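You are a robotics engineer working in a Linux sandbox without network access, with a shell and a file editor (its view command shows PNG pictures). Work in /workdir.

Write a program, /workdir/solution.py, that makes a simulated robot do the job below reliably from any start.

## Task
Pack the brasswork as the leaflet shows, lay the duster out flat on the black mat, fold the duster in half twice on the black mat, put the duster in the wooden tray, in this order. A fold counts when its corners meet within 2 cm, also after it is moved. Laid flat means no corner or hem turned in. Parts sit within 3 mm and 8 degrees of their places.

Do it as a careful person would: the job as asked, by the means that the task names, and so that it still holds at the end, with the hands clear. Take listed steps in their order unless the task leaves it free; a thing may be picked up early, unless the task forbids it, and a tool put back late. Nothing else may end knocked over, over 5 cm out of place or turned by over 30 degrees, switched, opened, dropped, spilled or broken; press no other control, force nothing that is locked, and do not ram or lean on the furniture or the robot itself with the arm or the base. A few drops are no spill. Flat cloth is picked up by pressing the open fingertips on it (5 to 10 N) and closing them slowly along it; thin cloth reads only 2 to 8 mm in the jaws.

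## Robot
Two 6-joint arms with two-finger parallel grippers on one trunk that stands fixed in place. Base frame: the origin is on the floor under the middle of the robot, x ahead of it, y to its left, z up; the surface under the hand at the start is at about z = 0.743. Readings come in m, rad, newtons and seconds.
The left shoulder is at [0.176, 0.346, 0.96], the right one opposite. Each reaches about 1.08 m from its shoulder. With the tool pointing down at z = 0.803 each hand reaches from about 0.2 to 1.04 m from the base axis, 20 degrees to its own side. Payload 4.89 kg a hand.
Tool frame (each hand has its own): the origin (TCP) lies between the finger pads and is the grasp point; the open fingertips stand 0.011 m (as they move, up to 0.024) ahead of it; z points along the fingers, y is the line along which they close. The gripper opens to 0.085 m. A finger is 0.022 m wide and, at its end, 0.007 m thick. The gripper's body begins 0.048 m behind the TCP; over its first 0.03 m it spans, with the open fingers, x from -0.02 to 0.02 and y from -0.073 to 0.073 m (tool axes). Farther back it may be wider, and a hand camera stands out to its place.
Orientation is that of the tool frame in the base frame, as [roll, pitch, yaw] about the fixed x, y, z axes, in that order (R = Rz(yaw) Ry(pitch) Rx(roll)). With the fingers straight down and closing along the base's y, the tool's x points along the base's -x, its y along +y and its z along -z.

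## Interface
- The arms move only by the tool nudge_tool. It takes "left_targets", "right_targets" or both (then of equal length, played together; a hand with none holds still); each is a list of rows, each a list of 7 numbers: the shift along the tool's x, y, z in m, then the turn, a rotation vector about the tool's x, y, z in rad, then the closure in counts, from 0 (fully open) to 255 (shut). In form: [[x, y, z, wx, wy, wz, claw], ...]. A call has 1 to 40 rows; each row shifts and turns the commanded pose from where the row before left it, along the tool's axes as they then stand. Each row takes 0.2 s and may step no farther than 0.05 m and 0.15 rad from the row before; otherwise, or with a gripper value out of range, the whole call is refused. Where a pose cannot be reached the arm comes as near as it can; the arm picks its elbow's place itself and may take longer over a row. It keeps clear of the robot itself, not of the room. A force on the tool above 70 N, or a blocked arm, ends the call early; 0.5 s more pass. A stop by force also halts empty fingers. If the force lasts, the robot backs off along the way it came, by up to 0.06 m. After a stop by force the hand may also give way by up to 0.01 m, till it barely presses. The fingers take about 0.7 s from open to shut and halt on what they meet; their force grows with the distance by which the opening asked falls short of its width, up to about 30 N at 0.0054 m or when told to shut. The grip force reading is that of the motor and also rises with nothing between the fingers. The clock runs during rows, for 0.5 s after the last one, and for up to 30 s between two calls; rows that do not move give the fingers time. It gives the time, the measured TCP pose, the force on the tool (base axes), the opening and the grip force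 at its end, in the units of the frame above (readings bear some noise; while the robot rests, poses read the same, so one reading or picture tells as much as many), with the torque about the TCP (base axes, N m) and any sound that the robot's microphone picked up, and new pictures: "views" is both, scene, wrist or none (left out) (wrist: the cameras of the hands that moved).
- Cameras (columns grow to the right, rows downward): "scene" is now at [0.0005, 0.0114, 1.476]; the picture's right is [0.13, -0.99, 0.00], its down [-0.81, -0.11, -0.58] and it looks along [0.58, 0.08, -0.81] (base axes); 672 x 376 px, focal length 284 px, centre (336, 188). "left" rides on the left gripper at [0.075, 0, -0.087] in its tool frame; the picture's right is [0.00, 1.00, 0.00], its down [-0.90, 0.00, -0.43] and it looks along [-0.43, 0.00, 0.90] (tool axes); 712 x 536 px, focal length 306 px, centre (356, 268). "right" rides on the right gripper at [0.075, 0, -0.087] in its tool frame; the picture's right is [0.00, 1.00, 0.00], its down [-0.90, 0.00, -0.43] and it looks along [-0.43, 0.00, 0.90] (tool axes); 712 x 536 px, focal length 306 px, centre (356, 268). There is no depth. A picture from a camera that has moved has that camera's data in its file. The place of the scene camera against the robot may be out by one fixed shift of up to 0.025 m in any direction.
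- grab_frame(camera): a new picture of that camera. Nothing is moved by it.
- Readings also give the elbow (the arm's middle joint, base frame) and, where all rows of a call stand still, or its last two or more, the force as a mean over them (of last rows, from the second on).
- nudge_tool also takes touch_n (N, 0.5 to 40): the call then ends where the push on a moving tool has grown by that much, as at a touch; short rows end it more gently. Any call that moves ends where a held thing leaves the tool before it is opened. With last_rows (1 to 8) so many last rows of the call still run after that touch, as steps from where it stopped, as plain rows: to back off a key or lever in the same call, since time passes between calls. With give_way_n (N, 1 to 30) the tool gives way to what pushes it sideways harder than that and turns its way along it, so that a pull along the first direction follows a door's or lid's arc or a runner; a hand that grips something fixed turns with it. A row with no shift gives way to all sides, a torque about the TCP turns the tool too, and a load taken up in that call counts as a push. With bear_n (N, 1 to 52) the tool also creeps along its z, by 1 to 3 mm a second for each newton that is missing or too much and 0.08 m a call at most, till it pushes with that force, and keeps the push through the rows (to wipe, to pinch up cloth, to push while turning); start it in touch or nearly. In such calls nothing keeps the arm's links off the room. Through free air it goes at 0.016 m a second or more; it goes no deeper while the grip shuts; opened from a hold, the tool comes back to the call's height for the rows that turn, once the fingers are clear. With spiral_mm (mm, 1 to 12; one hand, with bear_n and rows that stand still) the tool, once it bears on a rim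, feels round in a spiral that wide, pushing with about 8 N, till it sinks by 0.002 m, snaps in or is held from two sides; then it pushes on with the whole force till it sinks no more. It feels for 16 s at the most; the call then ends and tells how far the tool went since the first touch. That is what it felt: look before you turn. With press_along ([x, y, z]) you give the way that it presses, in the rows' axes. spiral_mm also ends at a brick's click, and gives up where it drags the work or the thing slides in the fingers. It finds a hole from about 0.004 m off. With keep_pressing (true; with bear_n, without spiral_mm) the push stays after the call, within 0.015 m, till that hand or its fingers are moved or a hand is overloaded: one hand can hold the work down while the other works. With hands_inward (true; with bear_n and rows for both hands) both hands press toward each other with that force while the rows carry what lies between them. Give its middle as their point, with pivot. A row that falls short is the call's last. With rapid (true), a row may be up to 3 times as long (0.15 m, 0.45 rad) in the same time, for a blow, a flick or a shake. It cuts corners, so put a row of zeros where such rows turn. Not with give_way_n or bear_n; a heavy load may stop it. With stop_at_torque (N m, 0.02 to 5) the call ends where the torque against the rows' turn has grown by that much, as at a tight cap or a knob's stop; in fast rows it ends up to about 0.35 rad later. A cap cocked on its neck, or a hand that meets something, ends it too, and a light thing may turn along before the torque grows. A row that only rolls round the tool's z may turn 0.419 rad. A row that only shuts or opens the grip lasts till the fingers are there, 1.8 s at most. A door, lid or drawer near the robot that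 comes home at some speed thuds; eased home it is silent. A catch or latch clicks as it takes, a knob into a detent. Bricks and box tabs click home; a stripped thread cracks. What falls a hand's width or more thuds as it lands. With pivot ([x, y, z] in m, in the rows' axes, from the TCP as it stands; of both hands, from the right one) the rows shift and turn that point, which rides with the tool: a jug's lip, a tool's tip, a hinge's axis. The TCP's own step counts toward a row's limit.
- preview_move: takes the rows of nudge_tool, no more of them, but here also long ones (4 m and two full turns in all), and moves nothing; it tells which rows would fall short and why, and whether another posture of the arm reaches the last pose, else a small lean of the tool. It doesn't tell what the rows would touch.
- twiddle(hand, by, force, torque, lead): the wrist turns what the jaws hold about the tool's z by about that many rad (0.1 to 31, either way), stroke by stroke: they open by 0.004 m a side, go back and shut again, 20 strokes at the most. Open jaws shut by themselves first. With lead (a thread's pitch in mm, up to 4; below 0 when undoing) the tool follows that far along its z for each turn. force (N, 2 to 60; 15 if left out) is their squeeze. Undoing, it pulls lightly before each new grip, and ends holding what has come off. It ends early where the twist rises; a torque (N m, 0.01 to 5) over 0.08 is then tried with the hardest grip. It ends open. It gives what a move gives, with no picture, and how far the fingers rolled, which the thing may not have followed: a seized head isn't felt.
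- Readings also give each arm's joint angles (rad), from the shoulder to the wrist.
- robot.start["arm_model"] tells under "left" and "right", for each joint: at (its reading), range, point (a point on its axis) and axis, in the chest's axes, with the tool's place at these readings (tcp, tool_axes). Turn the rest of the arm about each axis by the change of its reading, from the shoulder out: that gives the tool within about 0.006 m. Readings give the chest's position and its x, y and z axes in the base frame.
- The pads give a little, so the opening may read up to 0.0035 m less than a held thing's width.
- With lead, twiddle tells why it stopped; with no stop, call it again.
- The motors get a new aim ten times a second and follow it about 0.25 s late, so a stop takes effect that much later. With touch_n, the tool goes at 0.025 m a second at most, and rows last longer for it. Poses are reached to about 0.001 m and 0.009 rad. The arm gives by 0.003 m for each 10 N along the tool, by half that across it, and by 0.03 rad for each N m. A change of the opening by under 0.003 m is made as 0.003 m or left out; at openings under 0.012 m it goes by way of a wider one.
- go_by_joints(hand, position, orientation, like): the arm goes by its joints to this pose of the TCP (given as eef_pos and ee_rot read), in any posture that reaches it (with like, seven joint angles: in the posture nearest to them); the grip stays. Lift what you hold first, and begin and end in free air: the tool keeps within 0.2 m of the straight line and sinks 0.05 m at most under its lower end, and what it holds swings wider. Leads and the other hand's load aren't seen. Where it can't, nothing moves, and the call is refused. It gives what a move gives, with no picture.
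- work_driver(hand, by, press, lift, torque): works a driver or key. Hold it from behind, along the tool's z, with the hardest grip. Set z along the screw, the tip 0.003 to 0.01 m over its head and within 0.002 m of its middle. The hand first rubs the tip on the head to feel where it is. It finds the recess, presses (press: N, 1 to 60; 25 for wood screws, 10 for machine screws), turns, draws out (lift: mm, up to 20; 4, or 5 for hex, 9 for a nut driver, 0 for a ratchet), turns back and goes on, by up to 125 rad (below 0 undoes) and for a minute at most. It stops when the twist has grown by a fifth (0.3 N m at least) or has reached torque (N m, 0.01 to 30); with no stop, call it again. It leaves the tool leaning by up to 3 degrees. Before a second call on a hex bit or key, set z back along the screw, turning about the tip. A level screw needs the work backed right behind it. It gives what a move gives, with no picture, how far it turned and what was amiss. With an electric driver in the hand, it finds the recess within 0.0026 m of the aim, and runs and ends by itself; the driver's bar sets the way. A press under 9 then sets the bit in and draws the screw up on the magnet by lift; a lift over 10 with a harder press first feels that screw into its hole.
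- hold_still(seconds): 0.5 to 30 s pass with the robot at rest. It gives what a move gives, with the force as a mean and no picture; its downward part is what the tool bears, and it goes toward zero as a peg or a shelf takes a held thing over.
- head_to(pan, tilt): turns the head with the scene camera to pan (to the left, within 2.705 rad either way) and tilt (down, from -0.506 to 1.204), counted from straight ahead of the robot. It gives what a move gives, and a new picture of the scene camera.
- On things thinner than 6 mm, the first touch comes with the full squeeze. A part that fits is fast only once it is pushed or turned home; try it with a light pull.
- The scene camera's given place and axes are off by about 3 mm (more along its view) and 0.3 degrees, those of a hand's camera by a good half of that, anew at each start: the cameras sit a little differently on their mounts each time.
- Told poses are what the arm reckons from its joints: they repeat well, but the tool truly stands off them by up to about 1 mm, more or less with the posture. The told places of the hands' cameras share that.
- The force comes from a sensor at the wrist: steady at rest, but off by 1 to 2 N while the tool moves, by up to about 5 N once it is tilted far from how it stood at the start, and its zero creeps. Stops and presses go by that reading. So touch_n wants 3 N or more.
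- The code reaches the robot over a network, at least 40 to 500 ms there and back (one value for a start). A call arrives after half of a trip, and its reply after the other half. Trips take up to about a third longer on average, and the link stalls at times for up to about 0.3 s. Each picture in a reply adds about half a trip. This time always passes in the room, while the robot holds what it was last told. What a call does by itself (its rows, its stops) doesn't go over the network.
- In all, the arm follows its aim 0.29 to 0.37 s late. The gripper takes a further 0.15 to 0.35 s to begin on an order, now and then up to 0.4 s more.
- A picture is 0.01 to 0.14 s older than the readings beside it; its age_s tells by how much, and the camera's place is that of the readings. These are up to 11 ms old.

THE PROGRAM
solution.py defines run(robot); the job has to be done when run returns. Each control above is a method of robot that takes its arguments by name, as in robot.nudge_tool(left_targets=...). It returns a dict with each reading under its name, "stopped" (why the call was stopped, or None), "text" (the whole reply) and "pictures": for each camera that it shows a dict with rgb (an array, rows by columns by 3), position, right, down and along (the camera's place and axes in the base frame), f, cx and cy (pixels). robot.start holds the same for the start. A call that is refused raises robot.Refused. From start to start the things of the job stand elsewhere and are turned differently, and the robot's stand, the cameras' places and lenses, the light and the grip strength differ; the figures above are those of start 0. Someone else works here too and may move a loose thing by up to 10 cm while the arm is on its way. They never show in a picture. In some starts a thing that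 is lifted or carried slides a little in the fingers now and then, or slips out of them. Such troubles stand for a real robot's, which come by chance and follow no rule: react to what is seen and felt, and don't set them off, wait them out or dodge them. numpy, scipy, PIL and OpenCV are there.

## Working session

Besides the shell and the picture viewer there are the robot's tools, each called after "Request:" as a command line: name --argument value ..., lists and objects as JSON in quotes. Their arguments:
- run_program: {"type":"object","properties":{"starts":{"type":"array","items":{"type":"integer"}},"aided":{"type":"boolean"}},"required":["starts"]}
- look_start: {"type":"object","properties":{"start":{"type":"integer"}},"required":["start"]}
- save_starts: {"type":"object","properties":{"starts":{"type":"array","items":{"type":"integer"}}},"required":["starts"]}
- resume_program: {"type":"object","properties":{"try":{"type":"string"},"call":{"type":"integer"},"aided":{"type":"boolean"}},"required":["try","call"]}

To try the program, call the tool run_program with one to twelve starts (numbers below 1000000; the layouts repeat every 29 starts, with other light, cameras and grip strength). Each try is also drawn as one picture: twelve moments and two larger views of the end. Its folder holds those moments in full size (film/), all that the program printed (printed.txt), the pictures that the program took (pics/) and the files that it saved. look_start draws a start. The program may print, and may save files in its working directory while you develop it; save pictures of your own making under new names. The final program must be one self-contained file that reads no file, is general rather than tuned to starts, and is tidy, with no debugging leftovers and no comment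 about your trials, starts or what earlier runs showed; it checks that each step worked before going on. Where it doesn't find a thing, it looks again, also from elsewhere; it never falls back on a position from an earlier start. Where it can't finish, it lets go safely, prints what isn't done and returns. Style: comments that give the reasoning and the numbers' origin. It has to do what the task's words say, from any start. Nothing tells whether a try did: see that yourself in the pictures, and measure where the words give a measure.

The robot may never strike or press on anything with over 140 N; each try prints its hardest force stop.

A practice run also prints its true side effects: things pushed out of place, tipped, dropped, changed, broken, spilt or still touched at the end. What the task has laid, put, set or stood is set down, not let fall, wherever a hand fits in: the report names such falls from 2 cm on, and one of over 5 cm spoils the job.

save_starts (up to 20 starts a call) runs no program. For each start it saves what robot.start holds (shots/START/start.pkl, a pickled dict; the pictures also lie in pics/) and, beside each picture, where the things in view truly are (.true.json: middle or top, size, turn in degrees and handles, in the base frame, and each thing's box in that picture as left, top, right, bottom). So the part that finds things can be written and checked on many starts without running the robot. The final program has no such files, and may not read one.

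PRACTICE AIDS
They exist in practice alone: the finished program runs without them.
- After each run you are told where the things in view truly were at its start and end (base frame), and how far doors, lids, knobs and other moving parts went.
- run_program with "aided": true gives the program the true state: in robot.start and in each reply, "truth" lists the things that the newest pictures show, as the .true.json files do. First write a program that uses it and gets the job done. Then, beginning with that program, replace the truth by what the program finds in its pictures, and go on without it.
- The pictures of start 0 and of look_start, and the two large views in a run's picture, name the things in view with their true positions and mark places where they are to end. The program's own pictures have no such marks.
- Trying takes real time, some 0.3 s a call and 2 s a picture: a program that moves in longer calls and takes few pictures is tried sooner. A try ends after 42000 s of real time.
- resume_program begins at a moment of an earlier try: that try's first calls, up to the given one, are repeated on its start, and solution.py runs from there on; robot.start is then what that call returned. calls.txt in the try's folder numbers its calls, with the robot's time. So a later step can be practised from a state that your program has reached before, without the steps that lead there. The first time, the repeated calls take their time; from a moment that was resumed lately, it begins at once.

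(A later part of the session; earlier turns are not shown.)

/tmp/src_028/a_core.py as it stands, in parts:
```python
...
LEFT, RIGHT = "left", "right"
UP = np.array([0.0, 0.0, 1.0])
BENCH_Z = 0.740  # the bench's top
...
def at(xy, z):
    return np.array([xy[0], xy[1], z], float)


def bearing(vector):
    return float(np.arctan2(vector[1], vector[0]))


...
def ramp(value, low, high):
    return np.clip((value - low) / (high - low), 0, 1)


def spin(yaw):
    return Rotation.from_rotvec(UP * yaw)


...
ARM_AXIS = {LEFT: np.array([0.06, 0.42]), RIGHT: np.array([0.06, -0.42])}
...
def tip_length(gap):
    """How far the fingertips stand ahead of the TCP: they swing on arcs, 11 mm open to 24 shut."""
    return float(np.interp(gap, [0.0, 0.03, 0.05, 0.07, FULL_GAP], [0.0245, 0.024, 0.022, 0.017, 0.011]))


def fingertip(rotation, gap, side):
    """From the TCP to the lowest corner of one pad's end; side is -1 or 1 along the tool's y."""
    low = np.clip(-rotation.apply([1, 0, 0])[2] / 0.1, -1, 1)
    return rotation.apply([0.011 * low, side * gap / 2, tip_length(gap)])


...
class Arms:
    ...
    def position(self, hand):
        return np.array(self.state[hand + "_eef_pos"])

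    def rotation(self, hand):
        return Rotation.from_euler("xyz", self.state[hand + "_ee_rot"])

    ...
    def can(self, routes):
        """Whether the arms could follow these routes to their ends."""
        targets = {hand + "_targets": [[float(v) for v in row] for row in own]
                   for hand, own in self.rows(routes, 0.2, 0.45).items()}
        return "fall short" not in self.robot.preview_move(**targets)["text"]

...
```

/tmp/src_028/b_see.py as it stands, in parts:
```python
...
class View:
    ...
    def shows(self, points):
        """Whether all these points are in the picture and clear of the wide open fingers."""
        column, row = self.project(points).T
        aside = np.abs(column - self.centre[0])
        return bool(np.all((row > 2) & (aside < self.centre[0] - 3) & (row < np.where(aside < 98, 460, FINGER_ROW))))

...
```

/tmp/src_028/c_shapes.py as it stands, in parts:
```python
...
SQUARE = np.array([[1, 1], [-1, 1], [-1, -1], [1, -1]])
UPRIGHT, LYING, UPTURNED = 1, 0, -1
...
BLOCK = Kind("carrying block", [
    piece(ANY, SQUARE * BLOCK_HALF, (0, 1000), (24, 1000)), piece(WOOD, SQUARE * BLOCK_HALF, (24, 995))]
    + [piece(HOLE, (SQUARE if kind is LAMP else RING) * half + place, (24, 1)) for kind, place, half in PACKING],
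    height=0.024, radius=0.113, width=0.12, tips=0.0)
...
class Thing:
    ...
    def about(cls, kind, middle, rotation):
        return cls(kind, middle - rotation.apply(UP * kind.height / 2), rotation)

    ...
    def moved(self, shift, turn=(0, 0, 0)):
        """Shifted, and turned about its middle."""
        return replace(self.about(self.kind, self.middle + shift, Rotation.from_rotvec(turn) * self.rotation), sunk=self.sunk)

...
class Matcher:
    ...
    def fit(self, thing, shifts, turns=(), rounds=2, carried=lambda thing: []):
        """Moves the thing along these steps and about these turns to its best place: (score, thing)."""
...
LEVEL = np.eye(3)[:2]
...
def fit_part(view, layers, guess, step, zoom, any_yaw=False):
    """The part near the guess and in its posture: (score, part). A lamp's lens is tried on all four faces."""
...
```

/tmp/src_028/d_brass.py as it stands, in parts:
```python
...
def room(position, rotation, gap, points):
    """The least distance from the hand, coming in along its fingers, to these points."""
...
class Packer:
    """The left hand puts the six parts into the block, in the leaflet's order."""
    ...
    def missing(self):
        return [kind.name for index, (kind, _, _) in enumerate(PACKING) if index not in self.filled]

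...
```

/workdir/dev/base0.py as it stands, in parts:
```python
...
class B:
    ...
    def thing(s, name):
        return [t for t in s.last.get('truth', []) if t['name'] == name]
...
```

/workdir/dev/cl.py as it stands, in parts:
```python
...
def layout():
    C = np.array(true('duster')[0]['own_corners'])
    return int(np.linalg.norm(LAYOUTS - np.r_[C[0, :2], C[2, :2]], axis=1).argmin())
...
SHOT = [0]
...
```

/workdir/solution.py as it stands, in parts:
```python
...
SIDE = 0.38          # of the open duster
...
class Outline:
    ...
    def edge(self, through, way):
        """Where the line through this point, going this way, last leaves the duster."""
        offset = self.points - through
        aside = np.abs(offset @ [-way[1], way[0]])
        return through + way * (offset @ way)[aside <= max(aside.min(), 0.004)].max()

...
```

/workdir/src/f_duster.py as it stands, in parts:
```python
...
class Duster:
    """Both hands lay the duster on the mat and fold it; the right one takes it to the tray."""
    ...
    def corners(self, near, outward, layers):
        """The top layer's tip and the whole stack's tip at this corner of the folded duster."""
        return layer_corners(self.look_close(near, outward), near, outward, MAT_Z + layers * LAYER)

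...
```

```bash
cd /workdir; cat src/c_shapes.py; cat dev/mock.py
```

```text
# --------------------------------------------------------------- finding the brasswork by its shape
# A thing is a list of convex pieces, each of one stuff. It is found by painting it into the
# picture and moving it till the painted stuffs agree best with the colours there.

ANY, BRASS, COPPER, GREY, WOOD, HOLE, BENCH, DARK, BROWN = range(9)
RING = toward(np.linspace(0, 2 * np.pi, 24, endpoint=False)).T
SQUARE = np.array([[1, 1], [-1, 1], [-1, -1], [1, -1]])
UPRIGHT, LYING, UPTURNED = 1, 0, -1


def piece(stuff, section, *levels):
    """A cross-section scaled through (height, size) levels, in millimetres; it rests on its first level."""
    points = np.vstack([np.c_[section * size, np.full(len(section), height)] for height, size in levels])
    return stuff, points / 1000, UP, levels[0][0] / 1000


def lens(stuff, radius, back, front):
    """A disc on the lamp's +x face, 32 mm up."""
    points = np.vstack([np.c_[np.full(len(RING), x), RING * radius + [0, 32]] for x in (back, front)])
    return stuff, points / 1000, np.array([1.0, 0.0, 0.0]), back / 1000


@dataclass(eq=False)
class Kind:
    name: str
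    pieces: list
    height: float
    radius: float  # of the circle round its widest place
    width: float   # where the jaws take it
    tips: float    # the fingertips' height over its foot, so that they stay over the block's top


# Profiles measured in close-ups from the wrist camera; the origin is the middle of the foot.
# They begin 1 or 2 mm up, because the lowest rim mirrors the bench and doesn't show as metal.
LAMP = Kind("engine lamp", [
    piece(BRASS, SQUARE, (2, 15.8), (44, 15.8)), lens(BRASS, 11.5, 16, 19), lens(GREY, 7.5, 19, 19),
    piece(BRASS, RING, (44, 10), (57, 9)), piece(COPPER, RING, (57, 12.2), (59, 12), (63, 8.5), (66, 2))],
    height=0.066, radius=0.023, width=0.032, tips=0.025)
VALVE = Kind("safety valve", [
    piece(COPPER, RING, (1, 18.6), (7.5, 18.6)), piece(COPPER, RING, (7.5, 10), (39, 9.3)),
    piece(BRASS, RING, (39, 9.3), (56, 15.5), (58, 15.5)), piece(GREY, RING, (58, 11.2))],
    height=0.058, radius=0.019, width=0.031, tips=0.036)
CUP = Kind("grease cup", [
    piece(BRASS, RING, (2, 13), (28, 13)), piece(COPPER, RING, (28, 14.3), (34.5, 14.3))],
    height=0.036, radius=0.015, width=0.029, tips=0.021)
WHISTLE = Kind("whistle", [
    piece(BRASS, RING, (2, 10), (17, 10), (21, 9)), piece(BRASS, RING, (21, 5), (30, 5)),
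    piece(BRASS, RING, (30, 9), (66.5, 9)), piece(BRASS, RING, (66.5, 3), (73.5, 3), (75, 1.5))],
    height=0.075, radius=0.010, width=0.018, tips=0.040)

# The leaflet's steps in their order: the kind, the socket's place in the block and its half width
# (mm; x runs from the row of small round sockets to the lamps' row). The lenses face the round row.
PACKING = [(LAMP, (28, 60), 17), (LAMP, (28, -60), 17), (VALVE, (28, 0), 20),
           (CUP, (-30, 60), 14), (CUP, (-30, -60), 14), (WHISTLE, (-30, 0), 11)]
BLOCK_HALF = np.array([0.060, 0.095])
BLOCK_TOP = 0.764
SOCKET_DEPTH = 0.016
BLOCK = Kind("carrying block", [
    piece(ANY, SQUARE * BLOCK_HALF, (0, 1000), (24, 1000)), piece(WOOD, SQUARE * BLOCK_HALF, (24, 995))]
    + [piece(HOLE, (SQUARE if kind is LAMP else RING) * half + place, (24, 1)) for kind, place, half in PACKING],
    height=0.024, radius=0.113, width=0.12, tips=0.0)
MAT_HALF = np.array([0.210, 0.280])
MAT = Kind("black mat", [piece(DARK, SQUARE * MAT_HALF, (3, 1000))], height=0.003, radius=0.35, width=0.42, tips=0.0)
TRAY_HALF = np.array([0.125, 0.125])
TRAY = Kind("wooden tray", [piece(BROWN, SQUARE * TRAY_HALF, (0, 1000), (28, 1000))],
            height=0.028, radius=0.177, width=0.25, tips=0.0)


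@dataclass(eq=False)
class Thing:
    kind: Kind
    foot: np.ndarray
    rotation: Rotation
    match: float = 0.0  # how well the picture agreed with it, from -1 to 1
    sunk: float = 0.0   # how much of it a socket hides

    @classmethod
    def about(cls, kind, middle, rotation):
        return cls(kind, middle - rotation.apply(UP * kind.height / 2), rotation)

    @property
    def yaw(self):
        return bearing(self.rotation.apply([1, 0, 0]))

    @property
    def axis(self):
        return self.rotation.apply(UP)

    @property
    def posture(self):
        return round(self.axis[2])

    @property
    def middle(self):
        return self.foot + self.axis * self.kind.height / 2

    @property
    def ground(self):
        """The height of what it rests on."""
        return self.middle[2] - (self.kind.width if self.posture == LYING else self.kind.height) / 2

    @property
    def on_block(self):
        return self.ground + self.sunk > MAT_Z + 0.01

    @property
    def believable(self):
        """In front of the block, a part's dull sides count against it."""
        return self.match > (0.15 if self.on_block else 0.5)

    def moved(self, shift, turn=(0, 0, 0)):
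        """Shifted, and turned about its middle."""
        return replace(self.about(self.kind, self.middle + shift, Rotation.from_rotvec(turn) * self.rotation), sunk=self.sunk)

    def outlines(self, view):
        """(stuff, pixels) of its pieces, the hidden ones first."""
        matrix = self.rotation.as_matrix()
        eye = (view.eye - self.foot) @ matrix
        order = []
        for stuff, points, normal, level in self.kind.pieces:
            order.insert(len(order) if eye @ normal > level else 0,
                         (stuff, view.project(np.maximum(points, [-1, -1, self.sunk]) @ matrix.T + self.foot)))
        return order


def beyond(thing, half, xy):
    """How far points lie outside a rectangular thing, seen from above; negative inside it."""
    return (np.abs(turned(xy - thing.foot[:2], -thing.yaw)) - half).max(-1)


def paint(view, things, image, corner=0.0, zoom=1, only=None):
    """Paints the things' stuffs (or only this one value) into a window of the picture."""
    for thing in things:
        for stuff, pixels in thing.outlines(view):
            sixteenths = np.round(np.clip((pixels - corner) * zoom - 0.5, -5000, 5000) * 16).astype(np.int32)
            cv2.fillConvexPoly(image, cv2.convexHull(sixteenths), stuff if only is None else only, cv2.LINE_8, 4)
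    return image


def silhouette(view, things, grow=0):
    mask = paint(view, things, np.zeros(view.light.shape, np.uint8), only=1)
    return cv2.dilate(mask, np.ones((2 * grow + 1,) * 2, np.uint8)) > 0


def evidence(view, block=None):
    """For each stuff, how well each pixel agrees with it, from -1 to 1."""
    pixels_per_metre = view.focal / (view.eye[2] - BLOCK_TOP)
    glare = ramp(view.light, 0.25, 0.45)
    metal = np.maximum(ramp(view.warm, 0.1, 0.5), glare * ramp(view.warm, 0.0, 0.2))
    coppery = ramp(view.red / np.maximum(view.warm, 0.1), 0.24, 0.40)  # brass to 0.27, copper from 0.37
    # A top that mirrors the light burns out and loses its hue; unlike the floor, it is a small island.
    burnt = ramp(view.rgb[..., 0], 205, 230) * ramp(view.rgb[..., 1], 180, 205) * (1 - ramp(view.warm, 0.45, 0.7))
    _, islands, stats, _ = cv2.connectedComponentsWithStats(((view.light > 0.2) & (view.green < 0.5)).astype(np.uint8))
    burnt *= (stats[:, cv2.CC_STAT_AREA] < (0.05 * pixels_per_metre) ** 2)[islands]
    burnt *= 0.6 + 0.4 * ramp(view.warm, 0.0, 0.1)  # pure white is rather a lens
    metal = np.maximum(metal, burnt)
    brass, copper = 1 - 0.6 * coppery * (1 - burnt), 1 - 0.6 * (1 - coppery) * (1 - burnt)
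    if block is not None:  # in front of the brown block a thing has to be yellow or bright to count
        plain = np.maximum(ramp(-view.blue, 0.35, 0.55) * (1 - coppery), ramp(view.warm, 0.4, 0.6) * ramp(view.light, -0.3, 0))
        metal = np.where(silhouette(view, [block], 1), np.maximum(plain, burnt), metal)
    grey = 1 - ramp(np.hypot(view.red, view.blue), 0.1, 0.3)
    # A socket shows its blue felt, or its dark wall.
    hole = np.maximum(ramp(-view.warm, 0.1, 0.3), ramp(-(view.light + view.red), 0.4, 0.8)) * (1 - view.green)
    wood = np.maximum(ramp(view.warm, 0.02, 0.15), glare) * (1 - hole) * (1 - view.green)
    dark, brown = grey * (1 - ramp(view.light, 0.05, 0.3)), ramp(view.red, 0.0, 0.1) * (1 - glare)
    # The lens and the valve's steel top, unlike the grey mat, have metal all round them.
    framed = cv2.morphologyEx(metal.astype(np.float32), cv2.MORPH_CLOSE, np.ones((int(0.032 * pixels_per_metre),) * 2))
    shares = [np.full_like(metal, 0.5), metal * brass, metal * copper, grey * ramp(framed, 0.2, 0.6), wood, hole]
    # The duster may lie over the bench, the mat and the tray: where it does, nothing is known of them.
    shares += [share + view.yellow * (0.5 - share) for share in (view.green, dark, brown)]
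    return 2 * np.array(shares, np.float32) - 1


class Matcher:
    """Scores things against one window of a picture, enlarged for sub-pixel edges."""

    def __init__(self, view, layers, thing, margin, zoom):
        pixels = np.vstack([pixels for _, pixels in thing.outlines(view)])
        margin = margin * view.focal / np.linalg.norm(thing.middle - view.eye)
        size = np.array(layers.shape[:0:-1])
        self.corner = np.clip(pixels.min(0) - margin, 0, size - 2).astype(int)
        end = np.clip(pixels.max(0) + margin, self.corner + 2, size).astype(int)
        window = layers[:, self.corner[1]:end[1], self.corner[0]:end[0]]
        self.layers = np.array([cv2.resize(layer, None, fx=zoom, fy=zoom) for layer in window])
        self.view, self.zoom = view, zoom

    def score(self, *things):
        """The summed agreement, and the area that it was summed over, in pixels."""
        stuffs = paint(self.view, things, np.zeros(self.layers.shape[1:], np.uint8), self.corner, self.zoom).ravel()
        painted = np.flatnonzero(stuffs)
        total = self.layers.reshape(len(self.layers), -1)[stuffs[painted], painted].sum()
        return total / self.zoom ** 2, len(painted) / self.zoom ** 2

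    def fit(self, thing, shifts, turns=(), rounds=2, carried=lambda thing: []):
        """Moves the thing along these steps and about these turns to its best place: (score, thing)."""
        ways = np.array([[*shift, 0, 0, 0] for shift in shifts] + [[0, 0, 0, *turn] for turn in turns])

        def placed(amounts):
            return thing.moved(*np.split(amounts @ ways, 2))

        def cost(amounts):
            other = placed(amounts)
            return -self.score(other, *carried(other))[0]
        best = placed(search(cost, np.zeros(len(ways)), np.ones(len(ways)), rounds))
        total, area = self.score(best, *carried(best))
        best.match = total / max(area, 1)
        return total, best


LEVEL = np.eye(3)[:2]


def seat(block, index):
    """The part of this step of the leaflet, as it sits in the block."""
    kind, place, _ = PACKING[index]
    foot = block.foot + block.rotation.apply(at(np.array(place) / 1000, BLOCK.height - SOCKET_DEPTH))
    return Thing(kind, foot, block.rotation * spin(np.pi), sunk=SOCKET_DEPTH)


def find_flat(view, kind, yaws):
    """The block, the mat or the tray anywhere in the picture, by its top in a border of bench; or None."""
    layers = evidence(view)
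    layers[DARK, FINGER_ROW:] = 0  # the fingers are as dark as the mat
    chart = Chart(view.point([view.centre[0], FINGER_ROW / 2], BENCH_Z), 0.7, 0.003 + kind.radius / 100)
    pattern = Chart((0, 0), kind.radius + 0.03, chart.cell)
    points = chart.points(BENCH_Z + kind.height)
    plans = {stuff: view.sample(layers[stuff], points) for stuff in {BENCH, *(p[0] for p in kind.pieces)} - {ANY}}
    best = (-np.inf, None)
    for yaw in yaws:
        stuffs = np.zeros((pattern.size,) * 2, np.uint8)
        for stuff, corners, _, _ in kind.pieces:
            cells = np.round(pattern.index(spin(yaw).apply(corners))[:, ::-1]).astype(np.int32)
            cv2.fillConvexPoly(stuffs, cv2.convexHull(cells), stuff)
        away = cv2.distanceTransform((stuffs == 0).astype(np.uint8), cv2.DIST_L2, 3) * chart.cell
        stuffs[(away > 0.005) & (away < 0.022)] = BENCH
        score = sum(cv2.matchTemplate(plan, (stuffs == stuff).astype(np.float32), cv2.TM_CCORR) for stuff, plan in plans.items())
        peak = np.unravel_index(score.argmax(), score.shape)
        if score[peak] > best[0]:
            best = (score[peak], Thing(kind, at(chart.place(np.array(peak) + pattern.size // 2), BENCH_Z), spin(yaw)))
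    matcher = Matcher(view, layers, best[1], 0.02, 1)
    turns = (0, np.pi) if kind is BLOCK else (0,)
    _, thing = max((matcher.fit(best[1].moved(0, UP * turn), 0.004 * LEVEL, [0.04 * UP]) for turn in turns),
                   key=lambda fit: fit[0])
    return thing if thing.match > 0.45 else None


def find_block(view):
    return find_flat(view, BLOCK, np.radians(np.arange(-180, 180, 10)))


def fit_part(view, layers, guess, step, zoom, any_yaw=False):
    """The part near the guess and in its posture: (score, part). A lamp's lens is tried on all four faces."""
    matcher = Matcher(view, layers, guess, 0.008 + 3 * step, zoom)
    if guess.kind is not LAMP:
        return matcher.fit(guess, step * LEVEL, [0.15 * UP] if guess.posture == LYING else [])
    turns = np.radians([0, 30, 60]) if any_yaw else [0]
    _, box = max((matcher.fit(guess.moved(0, UP * turn), step * LEVEL, [0.15 * UP], rounds=1) for turn in turns),
                 key=lambda fit: fit[0])
    return max((matcher.fit(box.moved(0, box.axis * quarter * np.pi / 2), 0.001 * LEVEL, [0.04 * UP]) for quarter in range(4)),
               key=lambda fit: fit[0])


def lying(kind, xy, ground, direction):
    return Thing.about(kind, at(xy, ground + kind.width / 2), spin(direction) * Rotation.from_euler("y", np.pi / 2))


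def explain(view, layers, pixel, block, mat):
    """The part, in any posture, that best explains the metal round this pixel."""
    def ground(xy):
        return BLOCK_TOP if beyond(block, BLOCK_HALF, xy) < 0 else MAT_Z if beyond(mat, MAT_HALF, xy) < 0 else BENCH_Z
    fits = []
    for kind in (LAMP, VALVE, CUP, WHISTLE):
        for index, (own, _, half) in enumerate(PACKING):  # it may stand in any socket that is wide enough
            guess = replace(seat(block, index), kind=kind)
            aside = np.linalg.norm(view.point(pixel, guess.middle[2]) - guess.middle)
            if (kind is own or kind.radius < half / 1000) and aside < 0.025:
                score, part = fit_part(view, layers, guess, 0.002, 2)
                if np.linalg.norm(part.foot - guess.foot) < half / 1000 - kind.width / 2 + 0.004:
                    fits.append((score, part))
        for share in (0.25, 0.8):
            level = ground(view.point(pixel, BLOCK_TOP + 0.01)[:2])
            middle = at(view.point(pixel, level + share * kind.height), level + kind.height / 2)
            # The lamp and the whistle have round heads and can't stand on them.
            for turn in (0, np.pi) if kind in (VALVE, CUP) else (0,):
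                guess = Thing.about(kind, middle, Rotation.from_euler("x", turn))
                fits.append(fit_part(view, layers, guess, 0.004, 2, any_yaw=True))
        xy = view.point(pixel, level + kind.width / 2)[:2]
        guesses = [lying(kind, xy + along * kind.height * toward(direction), level, direction)
                   for direction in np.radians(np.arange(0, 360, 20)) for along in (-0.25, 0, 0.25)]
        matcher = Matcher(view, layers, guesses[1], kind.height, 1)
        guesses.sort(key=lambda guess: -matcher.score(guess)[0])
        reverse = next(guess for guess in guesses if guess.axis @ guesses[0].axis < -0.7)
        fits += [fit_part(view, layers, guess, 0.003, 2) for guess in (guesses[0], reverse)]
    # Parts seldom fall over, so another posture than upright has to explain clearly more.
    _, part = max(fits, key=lambda fit: fit[0] * (1 if fit[1].posture == UPRIGHT else 0.85))
    level = part.ground if part.sunk else ground(part.middle[:2])
    return fit_part(view, layers, part.moved((level - part.ground) / (part.middle - view.eye)[2] * (part.middle - view.eye)), 0.002, 3)[1]


def discount(view, layers, things):
    """The evidence without what these known things account for."""
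    return np.where(silhouette(view, things, 2), np.minimum(layers, 0), layers)


def find_parts(view, block, mat, packed):
    """The loose parts in the picture: each patch of metal is explained by the best shape."""
    layers = discount(view, evidence(view, block), packed)
    # A seed is a small patch of metal amid the bench, the mat or the block: that leaves out
    # the leaflet's drawings, the tray and the duster.
    size = view.focal * 0.012 / (view.eye[2] - BENCH_Z)
    metal = np.maximum(layers[BRASS], layers[COPPER]) > 0.3
    bare = np.maximum(view.green, silhouette(view, [block, mat]) & ~metal)
    duster = cv2.dilate((cv2.blur(view.yellow, (int(5 * size),) * 2) > 0.9).astype(np.uint8), np.ones((int(10 * size),) * 2))
    seeds = metal & (cv2.blur(bare, (int(7 * size),) * 2) > 0.2) & (duster == 0)
    seeds[FINGER_ROW:] = False
    parts = []
    for _ in range(14):
        density = cv2.GaussianBlur(seeds.astype(np.float32), (0, 0), size / 2)
        row, column = np.unravel_index(density.argmax(), density.shape)
        if density[row, column] < 0.45:
            break
        part = explain(view, layers, np.array([column, row]), block, mat)
        seeds = cv2.circle(seeds.astype(np.uint8), (int(column), int(row)), int(size), 0, -1) > 0
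        border = silhouette(view, [part], 6) & ~silhouette(view, [part], 2)
        whole = not (border[[0, -1]].any() or border[:, [0, -1]].any())
        if part.believable and whole and bare[border].mean() > 0.4:
            parts.append(part)
            layers = discount(view, layers, [part])
            seeds &= ~silhouette(view, [part], 3)
    return parts


def sits(view, layers, block, index):
    """Whether the part of this step is seen in its socket, the right way round, and no metal lies about it."""
    wanted = seat(block, index)
    _, part = fit_part(view, layers, wanted, 0.002, 2)
    border = silhouette(view, [part], 9) & ~silhouette(view, [part], 4)
    # An empty socket scores -1; a seated part at least -0.1, also where it mirrors the dark wood.
    return (part.match > -0.3 and np.linalg.norm(part.foot - wanted.foot) < 0.003
            and abs(wrap(part.yaw - wanted.yaw)) < np.radians(8)
            and (np.maximum(layers[BRASS], layers[COPPER])[border] > 0.3).mean() < 0.12)
"""Kinematic stand-in with flat-shaded pictures: catches plain errors before a real try."""
import sys,os,pickle,json,glob,numpy as np,cv2
sys.path.insert(0,'/workdir'); os.makedirs('/tmp/mock',exist_ok=True); os.chdir('/tmp/mock')
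import solution as S
from scipy.spatial.transform import Rotation as R
n=int(sys.argv[1]); st=pickle.load(open(f'/workdir/shots/{n}/start.pkl','rb')); T={}
for f in sorted(glob.glob(f'/workdir/shots/{n}/pics/*.true.json')):
    d=json.load(open(f)); d=d if isinstance(d,list) else d.get('things',d)
    for t in d: T[t['name']]=t
m=np.array(T['black mat']['top']); tr=np.array((T.get('wooden tray') or {'centre':T['brass tray']['top']})['centre'])
KINDS={k.name:k for k in (S.LAMP,S.VALVE,S.CUP,S.WHISTLE)}
PARTS=[S.Thing(k,np.r_[m[:2]+o,.74],S.spin(y)) for k,o,y in ((S.LAMP,[-.15,.47],1.),(S.LAMP,[0,.55],2.5),(S.VALVE,[-.16,.38],0),(S.CUP,[-.07,.36],0),(S.CUP,[-.1,.6],0),(S.WHISTLE,[-.08,.45],0))]
HELD=[]; B=S.Thing(S.BLOCK,np.r_[m[:2]+[.035,.395],.74],S.spin(0))
def brass(s,p,r,rows):
    gap=0.085*(1-rows[-1][6]/255)
    if HELD:
        part,f,q=HELD; part.foot=p+r.apply(f); part.rotation=r*q; part.sunk=0
        if gap>part.kind.width:
            HELD.clear(); g=S.BLOCK_TOP if S.beyond(B,S.BLOCK_HALF,part.middle[:2])<0 else S.MAT_Z if abs(part.middle[1]-m[1])<.28 else .74
            if part.axis[2]>0.97:
                part.rotation=S.spin(part.yaw); part.foot[2]=g
                for i in range(6):
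                    if np.linalg.norm((S.seat(B,i).foot-part.foot)[:2])<0.003: part.foot=S.seat(B,i).foot; part.sunk=.016
            else: n=S.lying(part.kind,part.middle,g,S.bearing(part.axis)); part.foot,part.rotation=n.foot,n.rotation
            while any(o is not part and not o.sunk and np.linalg.norm((o.middle-part.middle)[:2])<0.05 for o in PARTS) and g<.75: part.foot=part.foot+[0,0.01,0]
            print('mock release',part.kind.name,part.foot,part.axis)
    else:
        for part in PARTS:
            if np.linalg.norm(part.middle-p)<0.04 and gap<part.kind.width: HELD.extend([part,r.inv().apply(part.foot-p),r.inv()*part.rotation]); break
class Robot:
    class Refused(Exception): pass
    def __init__(s):
        s.start=dict(st,truth=list(T.values())); s.s={k:v for k,v in s.start.items() if k!='pictures'}; s.cloth=np.array(T['duster']['own_corners'])[:,:2]; s.stage=0; s.s['text']=''
    def nudge_tool(s,**k):
        for h in('left','right'):
            rows=k.get(h+'_targets')
            if rows is None: continue
            assert 1<=len(rows)<=40
            p=np.array(s.s[h+'_eef_pos']); r=R.from_euler('xyz',s.s[h+'_ee_rot'])
            for w in rows:
                assert np.linalg.norm(w[:3])<=0.05 and np.linalg.norm(w[3:6])<=0.15 and 0<=w[6]<=255,w
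                p=p+r.apply(w[:3]); r=r*R.from_rotvec(w[3:6])
                if S.spare_reach(h,p,r)<0: print('REACH',h,p)
            if h=='left': brass(s,p,r,rows)
            s.s.update({h+'_eef_pos':p.tolist(),h+'_ee_rot':r.as_euler('xyz').tolist(),h+'_finger_gap':max(0.085*(1-w[6]/255),HELD[0].kind.width-.001 if HELD and h=='left' else 0.003),h+'_mean force':[0,0,0]})
        s.s['time']+=0.2*len(rows or k.get('left_targets'))+0.8; s.s['stopped']=None
        return dict(s.s,pictures={})
    def preview_move(s,**k): return dict(text='ok')
    def head_to(s,**k): return {}
    def grab_frame(s,camera):
        p=np.array(s.s[camera+'_eef_pos']); r=R.from_euler('xyz',s.s[camera+'_ee_rot'])
        pic=dict(position=p+r.apply([.075,0,-.087]),right=r.apply([0,1,0]),down=r.apply([-.903,0,-.43]),along=r.apply([-.43,0,.903]),f=306.,cx=356,cy=268,rgb=np.full((536,712,3),(82,115,92),np.uint8))
        v=S.View(pic); im=pic['rgb']
        def poly(xy,z,c): cv2.fillConvexPoly(im,np.round(v.project(np.c_[xy,np.full(len(xy),z)])*16-8).astype(np.int32),c,cv2.LINE_AA,4)
        poly(m[:2]+S.SQUARE*S.MAT_HALF,.743,(88,88,92)); poly(tr[:2]+S.SQUARE*.125,.755,(120,85,75))
        b=S.Thing(S.BLOCK,np.r_[m[:2]+[.035,.395],.74],S.spin(0)); l=S.paint(v,[b],np.zeros((536,712),np.uint8)); im[l==S.WOOD]=(130,95,85); im[l==S.HOLE]=(20,30,70)
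        l=S.paint(v,sorted(PARTS,key=lambda t:-np.linalg.norm(t.middle-v.eye)),np.zeros((536,712),np.uint8)); im[l==S.BRASS]=(190,160,60); im[l==S.COPPER]=(220,150,105); im[l==S.GREY]=(110,110,110)
        poly(s.cloth,.745,(230,190,40)); return dict(pictures={camera:pic},truth=list(dict(T,duster=dict(T['duster'],own_corners=np.c_[s.cloth,np.full(4,.744)].tolist())).values()))
rb=Robot(); c=m[:2]+[0,-.045]
def after(name,f):
    g=getattr(S.Duster,name)
    def w(*a,**k): r=g(*a,**k); f(); return r
    setattr(S.Duster,name,w)
def setc(x): rb.cloth=x
def tow(self,o,*g,_t=S.Duster.tow):
    r=_t(self,o,*g); setc(r+S.DIAGONALS*.19); return r
S.Duster.tow=tow
def fo(): rb.stage+=1; setc(c+[-.095,0]+S.DIAGONALS*[.09,.19] if rb.stage==1 else c+[-.095,.095]+S.DIAGONALS*.09)
_lb=S.Duster.left_behind; S.Duster.left_behind=lambda *a: _lb(*a) and False
after('fold',fo); after('stow',lambda:setc(tr[:2]+S.DIAGONALS*.09))
S.run(rb); os.system("grep -E 'REACH|Error|Trouble|line|DONE' log.txt | tail -8 | cut -c1-200; grep -o 't=[0-9.]*' log.txt | tail -1")
```

```bash
cd /workdir; awk 'length>120 {print FILENAME":"FNR": "$0}' src/*.py
```

```text
src/a_core.py:219:                 first = self.position(hand) + [forward, aside * np.sign(ARM_AXIS[hand][1]), 0.02 * bool(forward or aside)]
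src/b_see.py:41:         bench = (np.abs(self.red + self.blue + 0.5) < 0.2) & (self.red < 0) & (self.blue > -0.45) & (self.rgb[..., 1] > 50)
src/c_shapes.py:114:         return replace(self.about(self.kind, self.middle + shift, Rotation.from_rotvec(turn) * self.rotation), sunk=self.sunk)
src/c_shapes.py:160:         plain = np.maximum(ramp(-view.blue, 0.35, 0.55) * (1 - coppery), ramp(view.warm, 0.4, 0.6) * ramp(view.light, -0.3, 0))
src/c_shapes.py:237:         score = sum(cv2.matchTemplate(plan, (stuffs == stuff).astype(np.float32), cv2.TM_CCORR) for stuff, plan in plans.items())
src/c_shapes.py:260:     return max((matcher.fit(box.moved(0, box.axis * quarter * np.pi / 2), 0.001 * LEVEL, [0.04 * UP]) for quarter in range(4)),
src/c_shapes.py:298:     return fit_part(view, layers, part.moved((level - part.ground) / (part.middle - view.eye)[2] * (part.middle - view.eye)), 0.002, 3)[1]
src/c_shapes.py:314:     duster = cv2.dilate((cv2.blur(view.yellow, (int(5 * size),) * 2) > 0.9).astype(np.uint8), np.ones((int(10 * size),) * 2))
src/d_brass.py:150:                 self.block = Thing(BLOCK, at(answer, BENCH_Z), Rotation.concatenate([b.rotation for b in blocks]).mean())
src/d_brass.py:206:             ways = [(bearing(-part.axis) + skew, skew, *((part.middle, kind.height) if lengthwise else (spot, kind.width)))
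src/d_brass.py:214:         points = points[np.linalg.norm(points - part.middle, axis=1) < np.linalg.norm(points - part.middle, axis=1).min() + 0.17]
src/d_brass.py:228:             grasp.merit = (min(free, 0.012) + 4 * min(free - 0.003, 0) + plainness - 0.01 * sum(map(grasp.like, self.failed))
src/d_brass.py:292:         return Thing(part.kind, foot, spin(bearing(rotation.apply([1, 0, 0]))) if part.posture == UPRIGHT else part.rotation)
src/d_brass.py:365:             free = np.linalg.norm(points[:, :2] - xy, axis=1).min() > 0.06 and room(position, rotation, grasp.gap, points) > 0.01
src/f_duster.py:63:         return at(tip - rotation.apply([0, side * gap / 2, tip_length(gap)]), tip[2] - fingertip(rotation, gap, side)[2]), rotation
src/f_duster.py:118:                 if thing.match > 0.6 and view.shows(thing.foot + thing.rotation.apply(np.c_[SQUARE * (half + 0.01), np.zeros(4)])):
src/f_duster.py:229:         spots = [(along, abs(inset - 0.025), outline.edge(start + along / SIDE * (end - start), outward) - inset * outward)
src/f_duster.py:314:         return -(torque @ np.cross(UP, inward) + tip_length(gap) * force @ inward) / max(force[2], 3) / (gap / 2 + 0.003)
src/g_run.py:41:     faults = [f"not done: {step}" for step in to_do] + [f"not in the block: {name}" for name in packer.missing()] + duster.doubts
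```

```bash
cd /workdir; cp -r src /tmp/src_031; python - <<'EOF'
import re
def sub(f, a, b):
    s=open('src/'+f).read(); assert s.count(a)==1,(f,a); open('src/'+f,'w').write(s.replace(a,b))
sub('a_core.py','''                first = self.position(hand) + [forward, aside * np.sign(ARM_AXIS[hand][1]), 0.02 * bool(forward or aside)]
''','''                step = [forward, aside * np.sign(ARM_AXIS[hand][1]), 0.02 * bool(forward or aside)]
                first = self.position(hand) + step
''')
sub('b_see.py','''        bench = (np.abs(self.red + self.blue + 0.5) < 0.2) & (self.red < 0) & (self.blue > -0.45) & (self.rgb[..., 1] > 50)
''','''        bench = ((np.abs(self.red + self.blue + 0.5) < 0.2) & (self.red < 0) & (self.blue > -0.45)
                 & (self.rgb[..., 1] > 50))
''')
sub('c_shapes.py','''        return replace(self.about(self.kind, self.middle + shift, Rotation.from_rotvec(turn) * self.rotation), sunk=self.sunk)
''','''        rotation = Rotation.from_rotvec(turn) * self.rotation
        return replace(self.about(self.kind, self.middle + shift, rotation), sunk=self.sunk)
''')
sub('c_shapes.py','''        plain = np.maximum(ramp(-view.blue, 0.35, 0.55) * (1 - coppery), ramp(view.warm, 0.4, 0.6) * ramp(view.light, -0.3, 0))
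''','''        plain = np.maximum(ramp(-view.blue, 0.35, 0.55) * (1 - coppery),
                           ramp(view.warm, 0.4, 0.6) * ramp(view.light, -0.3, 0))
''')
sub('c_shapes.py','''        score = sum(cv2.matchTemplate(plan, (stuffs == stuff).astype(np.float32), cv2.TM_CCORR) for stuff, plan in plans.items())
''','''        score = sum(cv2.matchTemplate(plan, (stuffs == stuff).astype(np.float32), cv2.TM_CCORR)
                    for stuff, plan in plans.items())
''')
sub('c_shapes.py','''    return max((matcher.fit(box.moved(0, box.axis * quarter * np.pi / 2), 0.001 * LEVEL, [0.04 * UP]) for quarter in range(4)),
               key=lambda fit: fit[0])
''','''    return max((matcher.fit(box.moved(0, box.axis * quarter * np.pi / 2), 0.001 * LEVEL, [0.04 * UP])
                for quarter in range(4)), key=lambda fit: fit[0])
''')
sub('c_shapes.py','''    return fit_part(view, layers, part.moved((level - part.ground) / (part.middle - view.eye)[2] * (part.middle - view.eye)), 0.002, 3)[1]
''','''    sight = part.middle - view.eye
    return fit_part(view, layers, part.moved((level - part.ground) / sight[2] * sight), 0.002, 3)[1]
''')
sub('c_shapes.py','''    duster = cv2.dilate((cv2.blur(view.yellow, (int(5 * size),) * 2) > 0.9).astype(np.uint8), np.ones((int(10 * size),) * 2))
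''','''    duster = cv2.dilate((cv2.blur(view.yellow, (int(5 * size),) * 2) > 0.9).astype(np.uint8),
                        np.ones((int(10 * size),) * 2))
''')
sub('d_brass.py','''                self.block = Thing(BLOCK, at(answer, BENCH_Z), Rotation.concatenate([b.rotation for b in blocks]).mean())
''','''                rotation = Rotation.concatenate([block.rotation for block in blocks]).mean()
                self.block = Thing(BLOCK, at(answer, BENCH_Z), rotation)
''')
sub('d_brass.py','''            ways = [(bearing(-part.axis) + skew, skew, *((part.middle, kind.height) if lengthwise else (spot, kind.width)))
                    for skew, lengthwise in ((0, False), (np.pi, False), (np.pi / 2, True), (-np.pi / 2, True))]
''','''            ways = [(bearing(-part.axis) + skew, skew, spot, kind.width) for skew in (0, np.pi)]
            ways += [(bearing(-part.axis) + skew, skew, part.middle, kind.height) for skew in (np.pi / 2, -np.pi / 2)]
''')
sub('d_brass.py','''        points = points[np.linalg.norm(points - part.middle, axis=1) < np.linalg.norm(points - part.middle, axis=1).min() + 0.17]
''','''        distances = np.linalg.norm(points - part.middle, axis=1)
        points = points[distances < distances.min() + 0.17]
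''')
sub('d_brass.py','''            grasp.merit = (min(free, 0.012) + 4 * min(free - 0.003, 0) + plainness - 0.01 * sum(map(grasp.like, self.failed))
''','''            grasp.merit = (min(free, 0.012) + 4 * min(free - 0.003, 0) + plainness
                           - 0.01 * sum(map(grasp.like, self.failed))
''')
sub('d_brass.py','''        return Thing(part.kind, foot, spin(bearing(rotation.apply([1, 0, 0]))) if part.posture == UPRIGHT else part.rotation)
''','''        square = spin(bearing(rotation.apply([1, 0, 0])))
        return Thing(part.kind, foot, square if part.posture == UPRIGHT else part.rotation)
''')
sub('d_brass.py','''            free = np.linalg.norm(points[:, :2] - xy, axis=1).min() > 0.06 and room(position, rotation, grasp.gap, points) > 0.01
            if free and arms.can({LEFT: route}):
''','''            free = np.linalg.norm(points[:, :2] - xy, axis=1).min() > 0.06
            if free and room(position, rotation, grasp.gap, points) > 0.01 and arms.can({LEFT: route}):
''')
sub('f_duster.py','''        return at(tip - rotation.apply([0, side * gap / 2, tip_length(gap)]), tip[2] - fingertip(rotation, gap, side)[2]), rotation
''','''        height = tip[2] - fingertip(rotation, gap, side)[2]
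        return at(tip - rotation.apply([0, side * gap / 2, tip_length(gap)]), height), rotation
''')
sub('f_duster.py','''                if thing.match > 0.6 and view.shows(thing.foot + thing.rotation.apply(np.c_[SQUARE * (half + 0.01), np.zeros(4)])):
''','''                border = thing.foot + thing.rotation.apply(np.c_[SQUARE * (half + 0.01), np.zeros(4)])
                if thing.match > 0.6 and view.shows(border):
''')
sub('f_duster.py','''        spots = [(along, abs(inset - 0.025), outline.edge(start + along / SIDE * (end - start), outward) - inset * outward)
''','''        spots = [(along, abs(inset - 0.025),
                  outline.edge(start + along / SIDE * (end - start), outward) - inset * outward)
''')
sub('f_duster.py','''        return -(torque @ np.cross(UP, inward) + tip_length(gap) * force @ inward) / max(force[2], 3) / (gap / 2 + 0.003)
''','''        moment = torque @ np.cross(UP, inward) + tip_length(gap) * force @ inward
        return -moment / max(force[2], 3) / (gap / 2 + 0.003)
''')
sub('g_run.py','''    faults = [f"not done: {step}" for step in to_do] + [f"not in the block: {name}" for name in packer.missing()] + duster.doubts
    print("\\n".join(faults) or "All is done.")''','''    faults = [f"not done: {step}" for step in to_do] + [f"not in the block: {name}" for name in packer.missing()]
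    print("\\n".join(faults + duster.doubts) or "All is done.")''')
EOF
awk 'length>120 {print FILENAME":"FNR": "$0}' src/*.py
cat > dev/e12.py <<'EOF'

_corners = Duster.corners
def _c(self, near, outward, layers):
    r = _corners(self, near, outward, layers); print('TIPS', layers, 'near', np.round(near * 1000), 'top', np.round(r[0] * 1000), 'stack', np.round(r[1] * 1000))
    corners('close %s v%02d' % ({2: 'one' if outward[1] < 0 else 'c3', 4: 'mat', 5: 'tray'}[layers], SHOT[0])); return r
Duster.corners = _c
def mark(name, text):
    f = getattr(Duster, name)
    def g(self, *a):
        print(text); self.arms.save = True; return f(self, *a)
    setattr(Duster, name, g)
mark('fold_in_half', 'FLAT'); mark('fold_in_quarters', 'FOLD1'); mark('put_in_tray', 'FOLD2')
_pack = Packer.pack
def _p(self, mat):
    if BRASS_TOO: _pack(self, mat)
    print('PACKED'); self.arms.save = True
Packer.pack = _p
BRASS_TOO = True
_run = run
@logged
def run(robot):
    print('layout', layout())
    _run(robot)
    print('DONE')
EOF
dev/build.sh dev/cl.py dev/e12.py; python dev/mock.py 3; tail -5 /tmp/mock/log.txt | cut -c1-200; dev/build.sh; python dev/mock.py 9 2>&1 | head; python -m pyflakes solution.py
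```

```text
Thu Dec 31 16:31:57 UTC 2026
DONE
t=449.0
  #306 nudge_tool  R[2] [ 0.5848 -0.4399  1.    ] F[-0.3, -0.4, 0.2] gap 0.0850 t=447.2
  #307 preview_move  PREVIEW ok
  #308 nudge_tool  R[5] [ 0.5848 -0.4399  1.    ] F[-0.3, -0.4, 0.2] gap 0.0850 t=449.0
All is done.
DONE
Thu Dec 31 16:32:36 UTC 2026
DONE
t=449.0
mock release engine lamp [0.548 0.555 0.748] [0. 0. 1.]
mock release engine lamp [0.548 0.435 0.748] [0. 0. 1.]
mock release safety valve [0.548 0.495 0.748] [0. 0. 1.]
mock release grease cup [0.49  0.555 0.748] [0. 0. 1.]
mock release grease cup [0.49  0.435 0.748] [0. 0. 1.]
mock release whistle [0.49  0.495 0.748] [0. 0. 1.]
REACH left [0.35059491 0.27385576 0.892     ]
REACH left [0.36304533 0.29269909 0.901     ]
python3.13: No module named pyflakes
```

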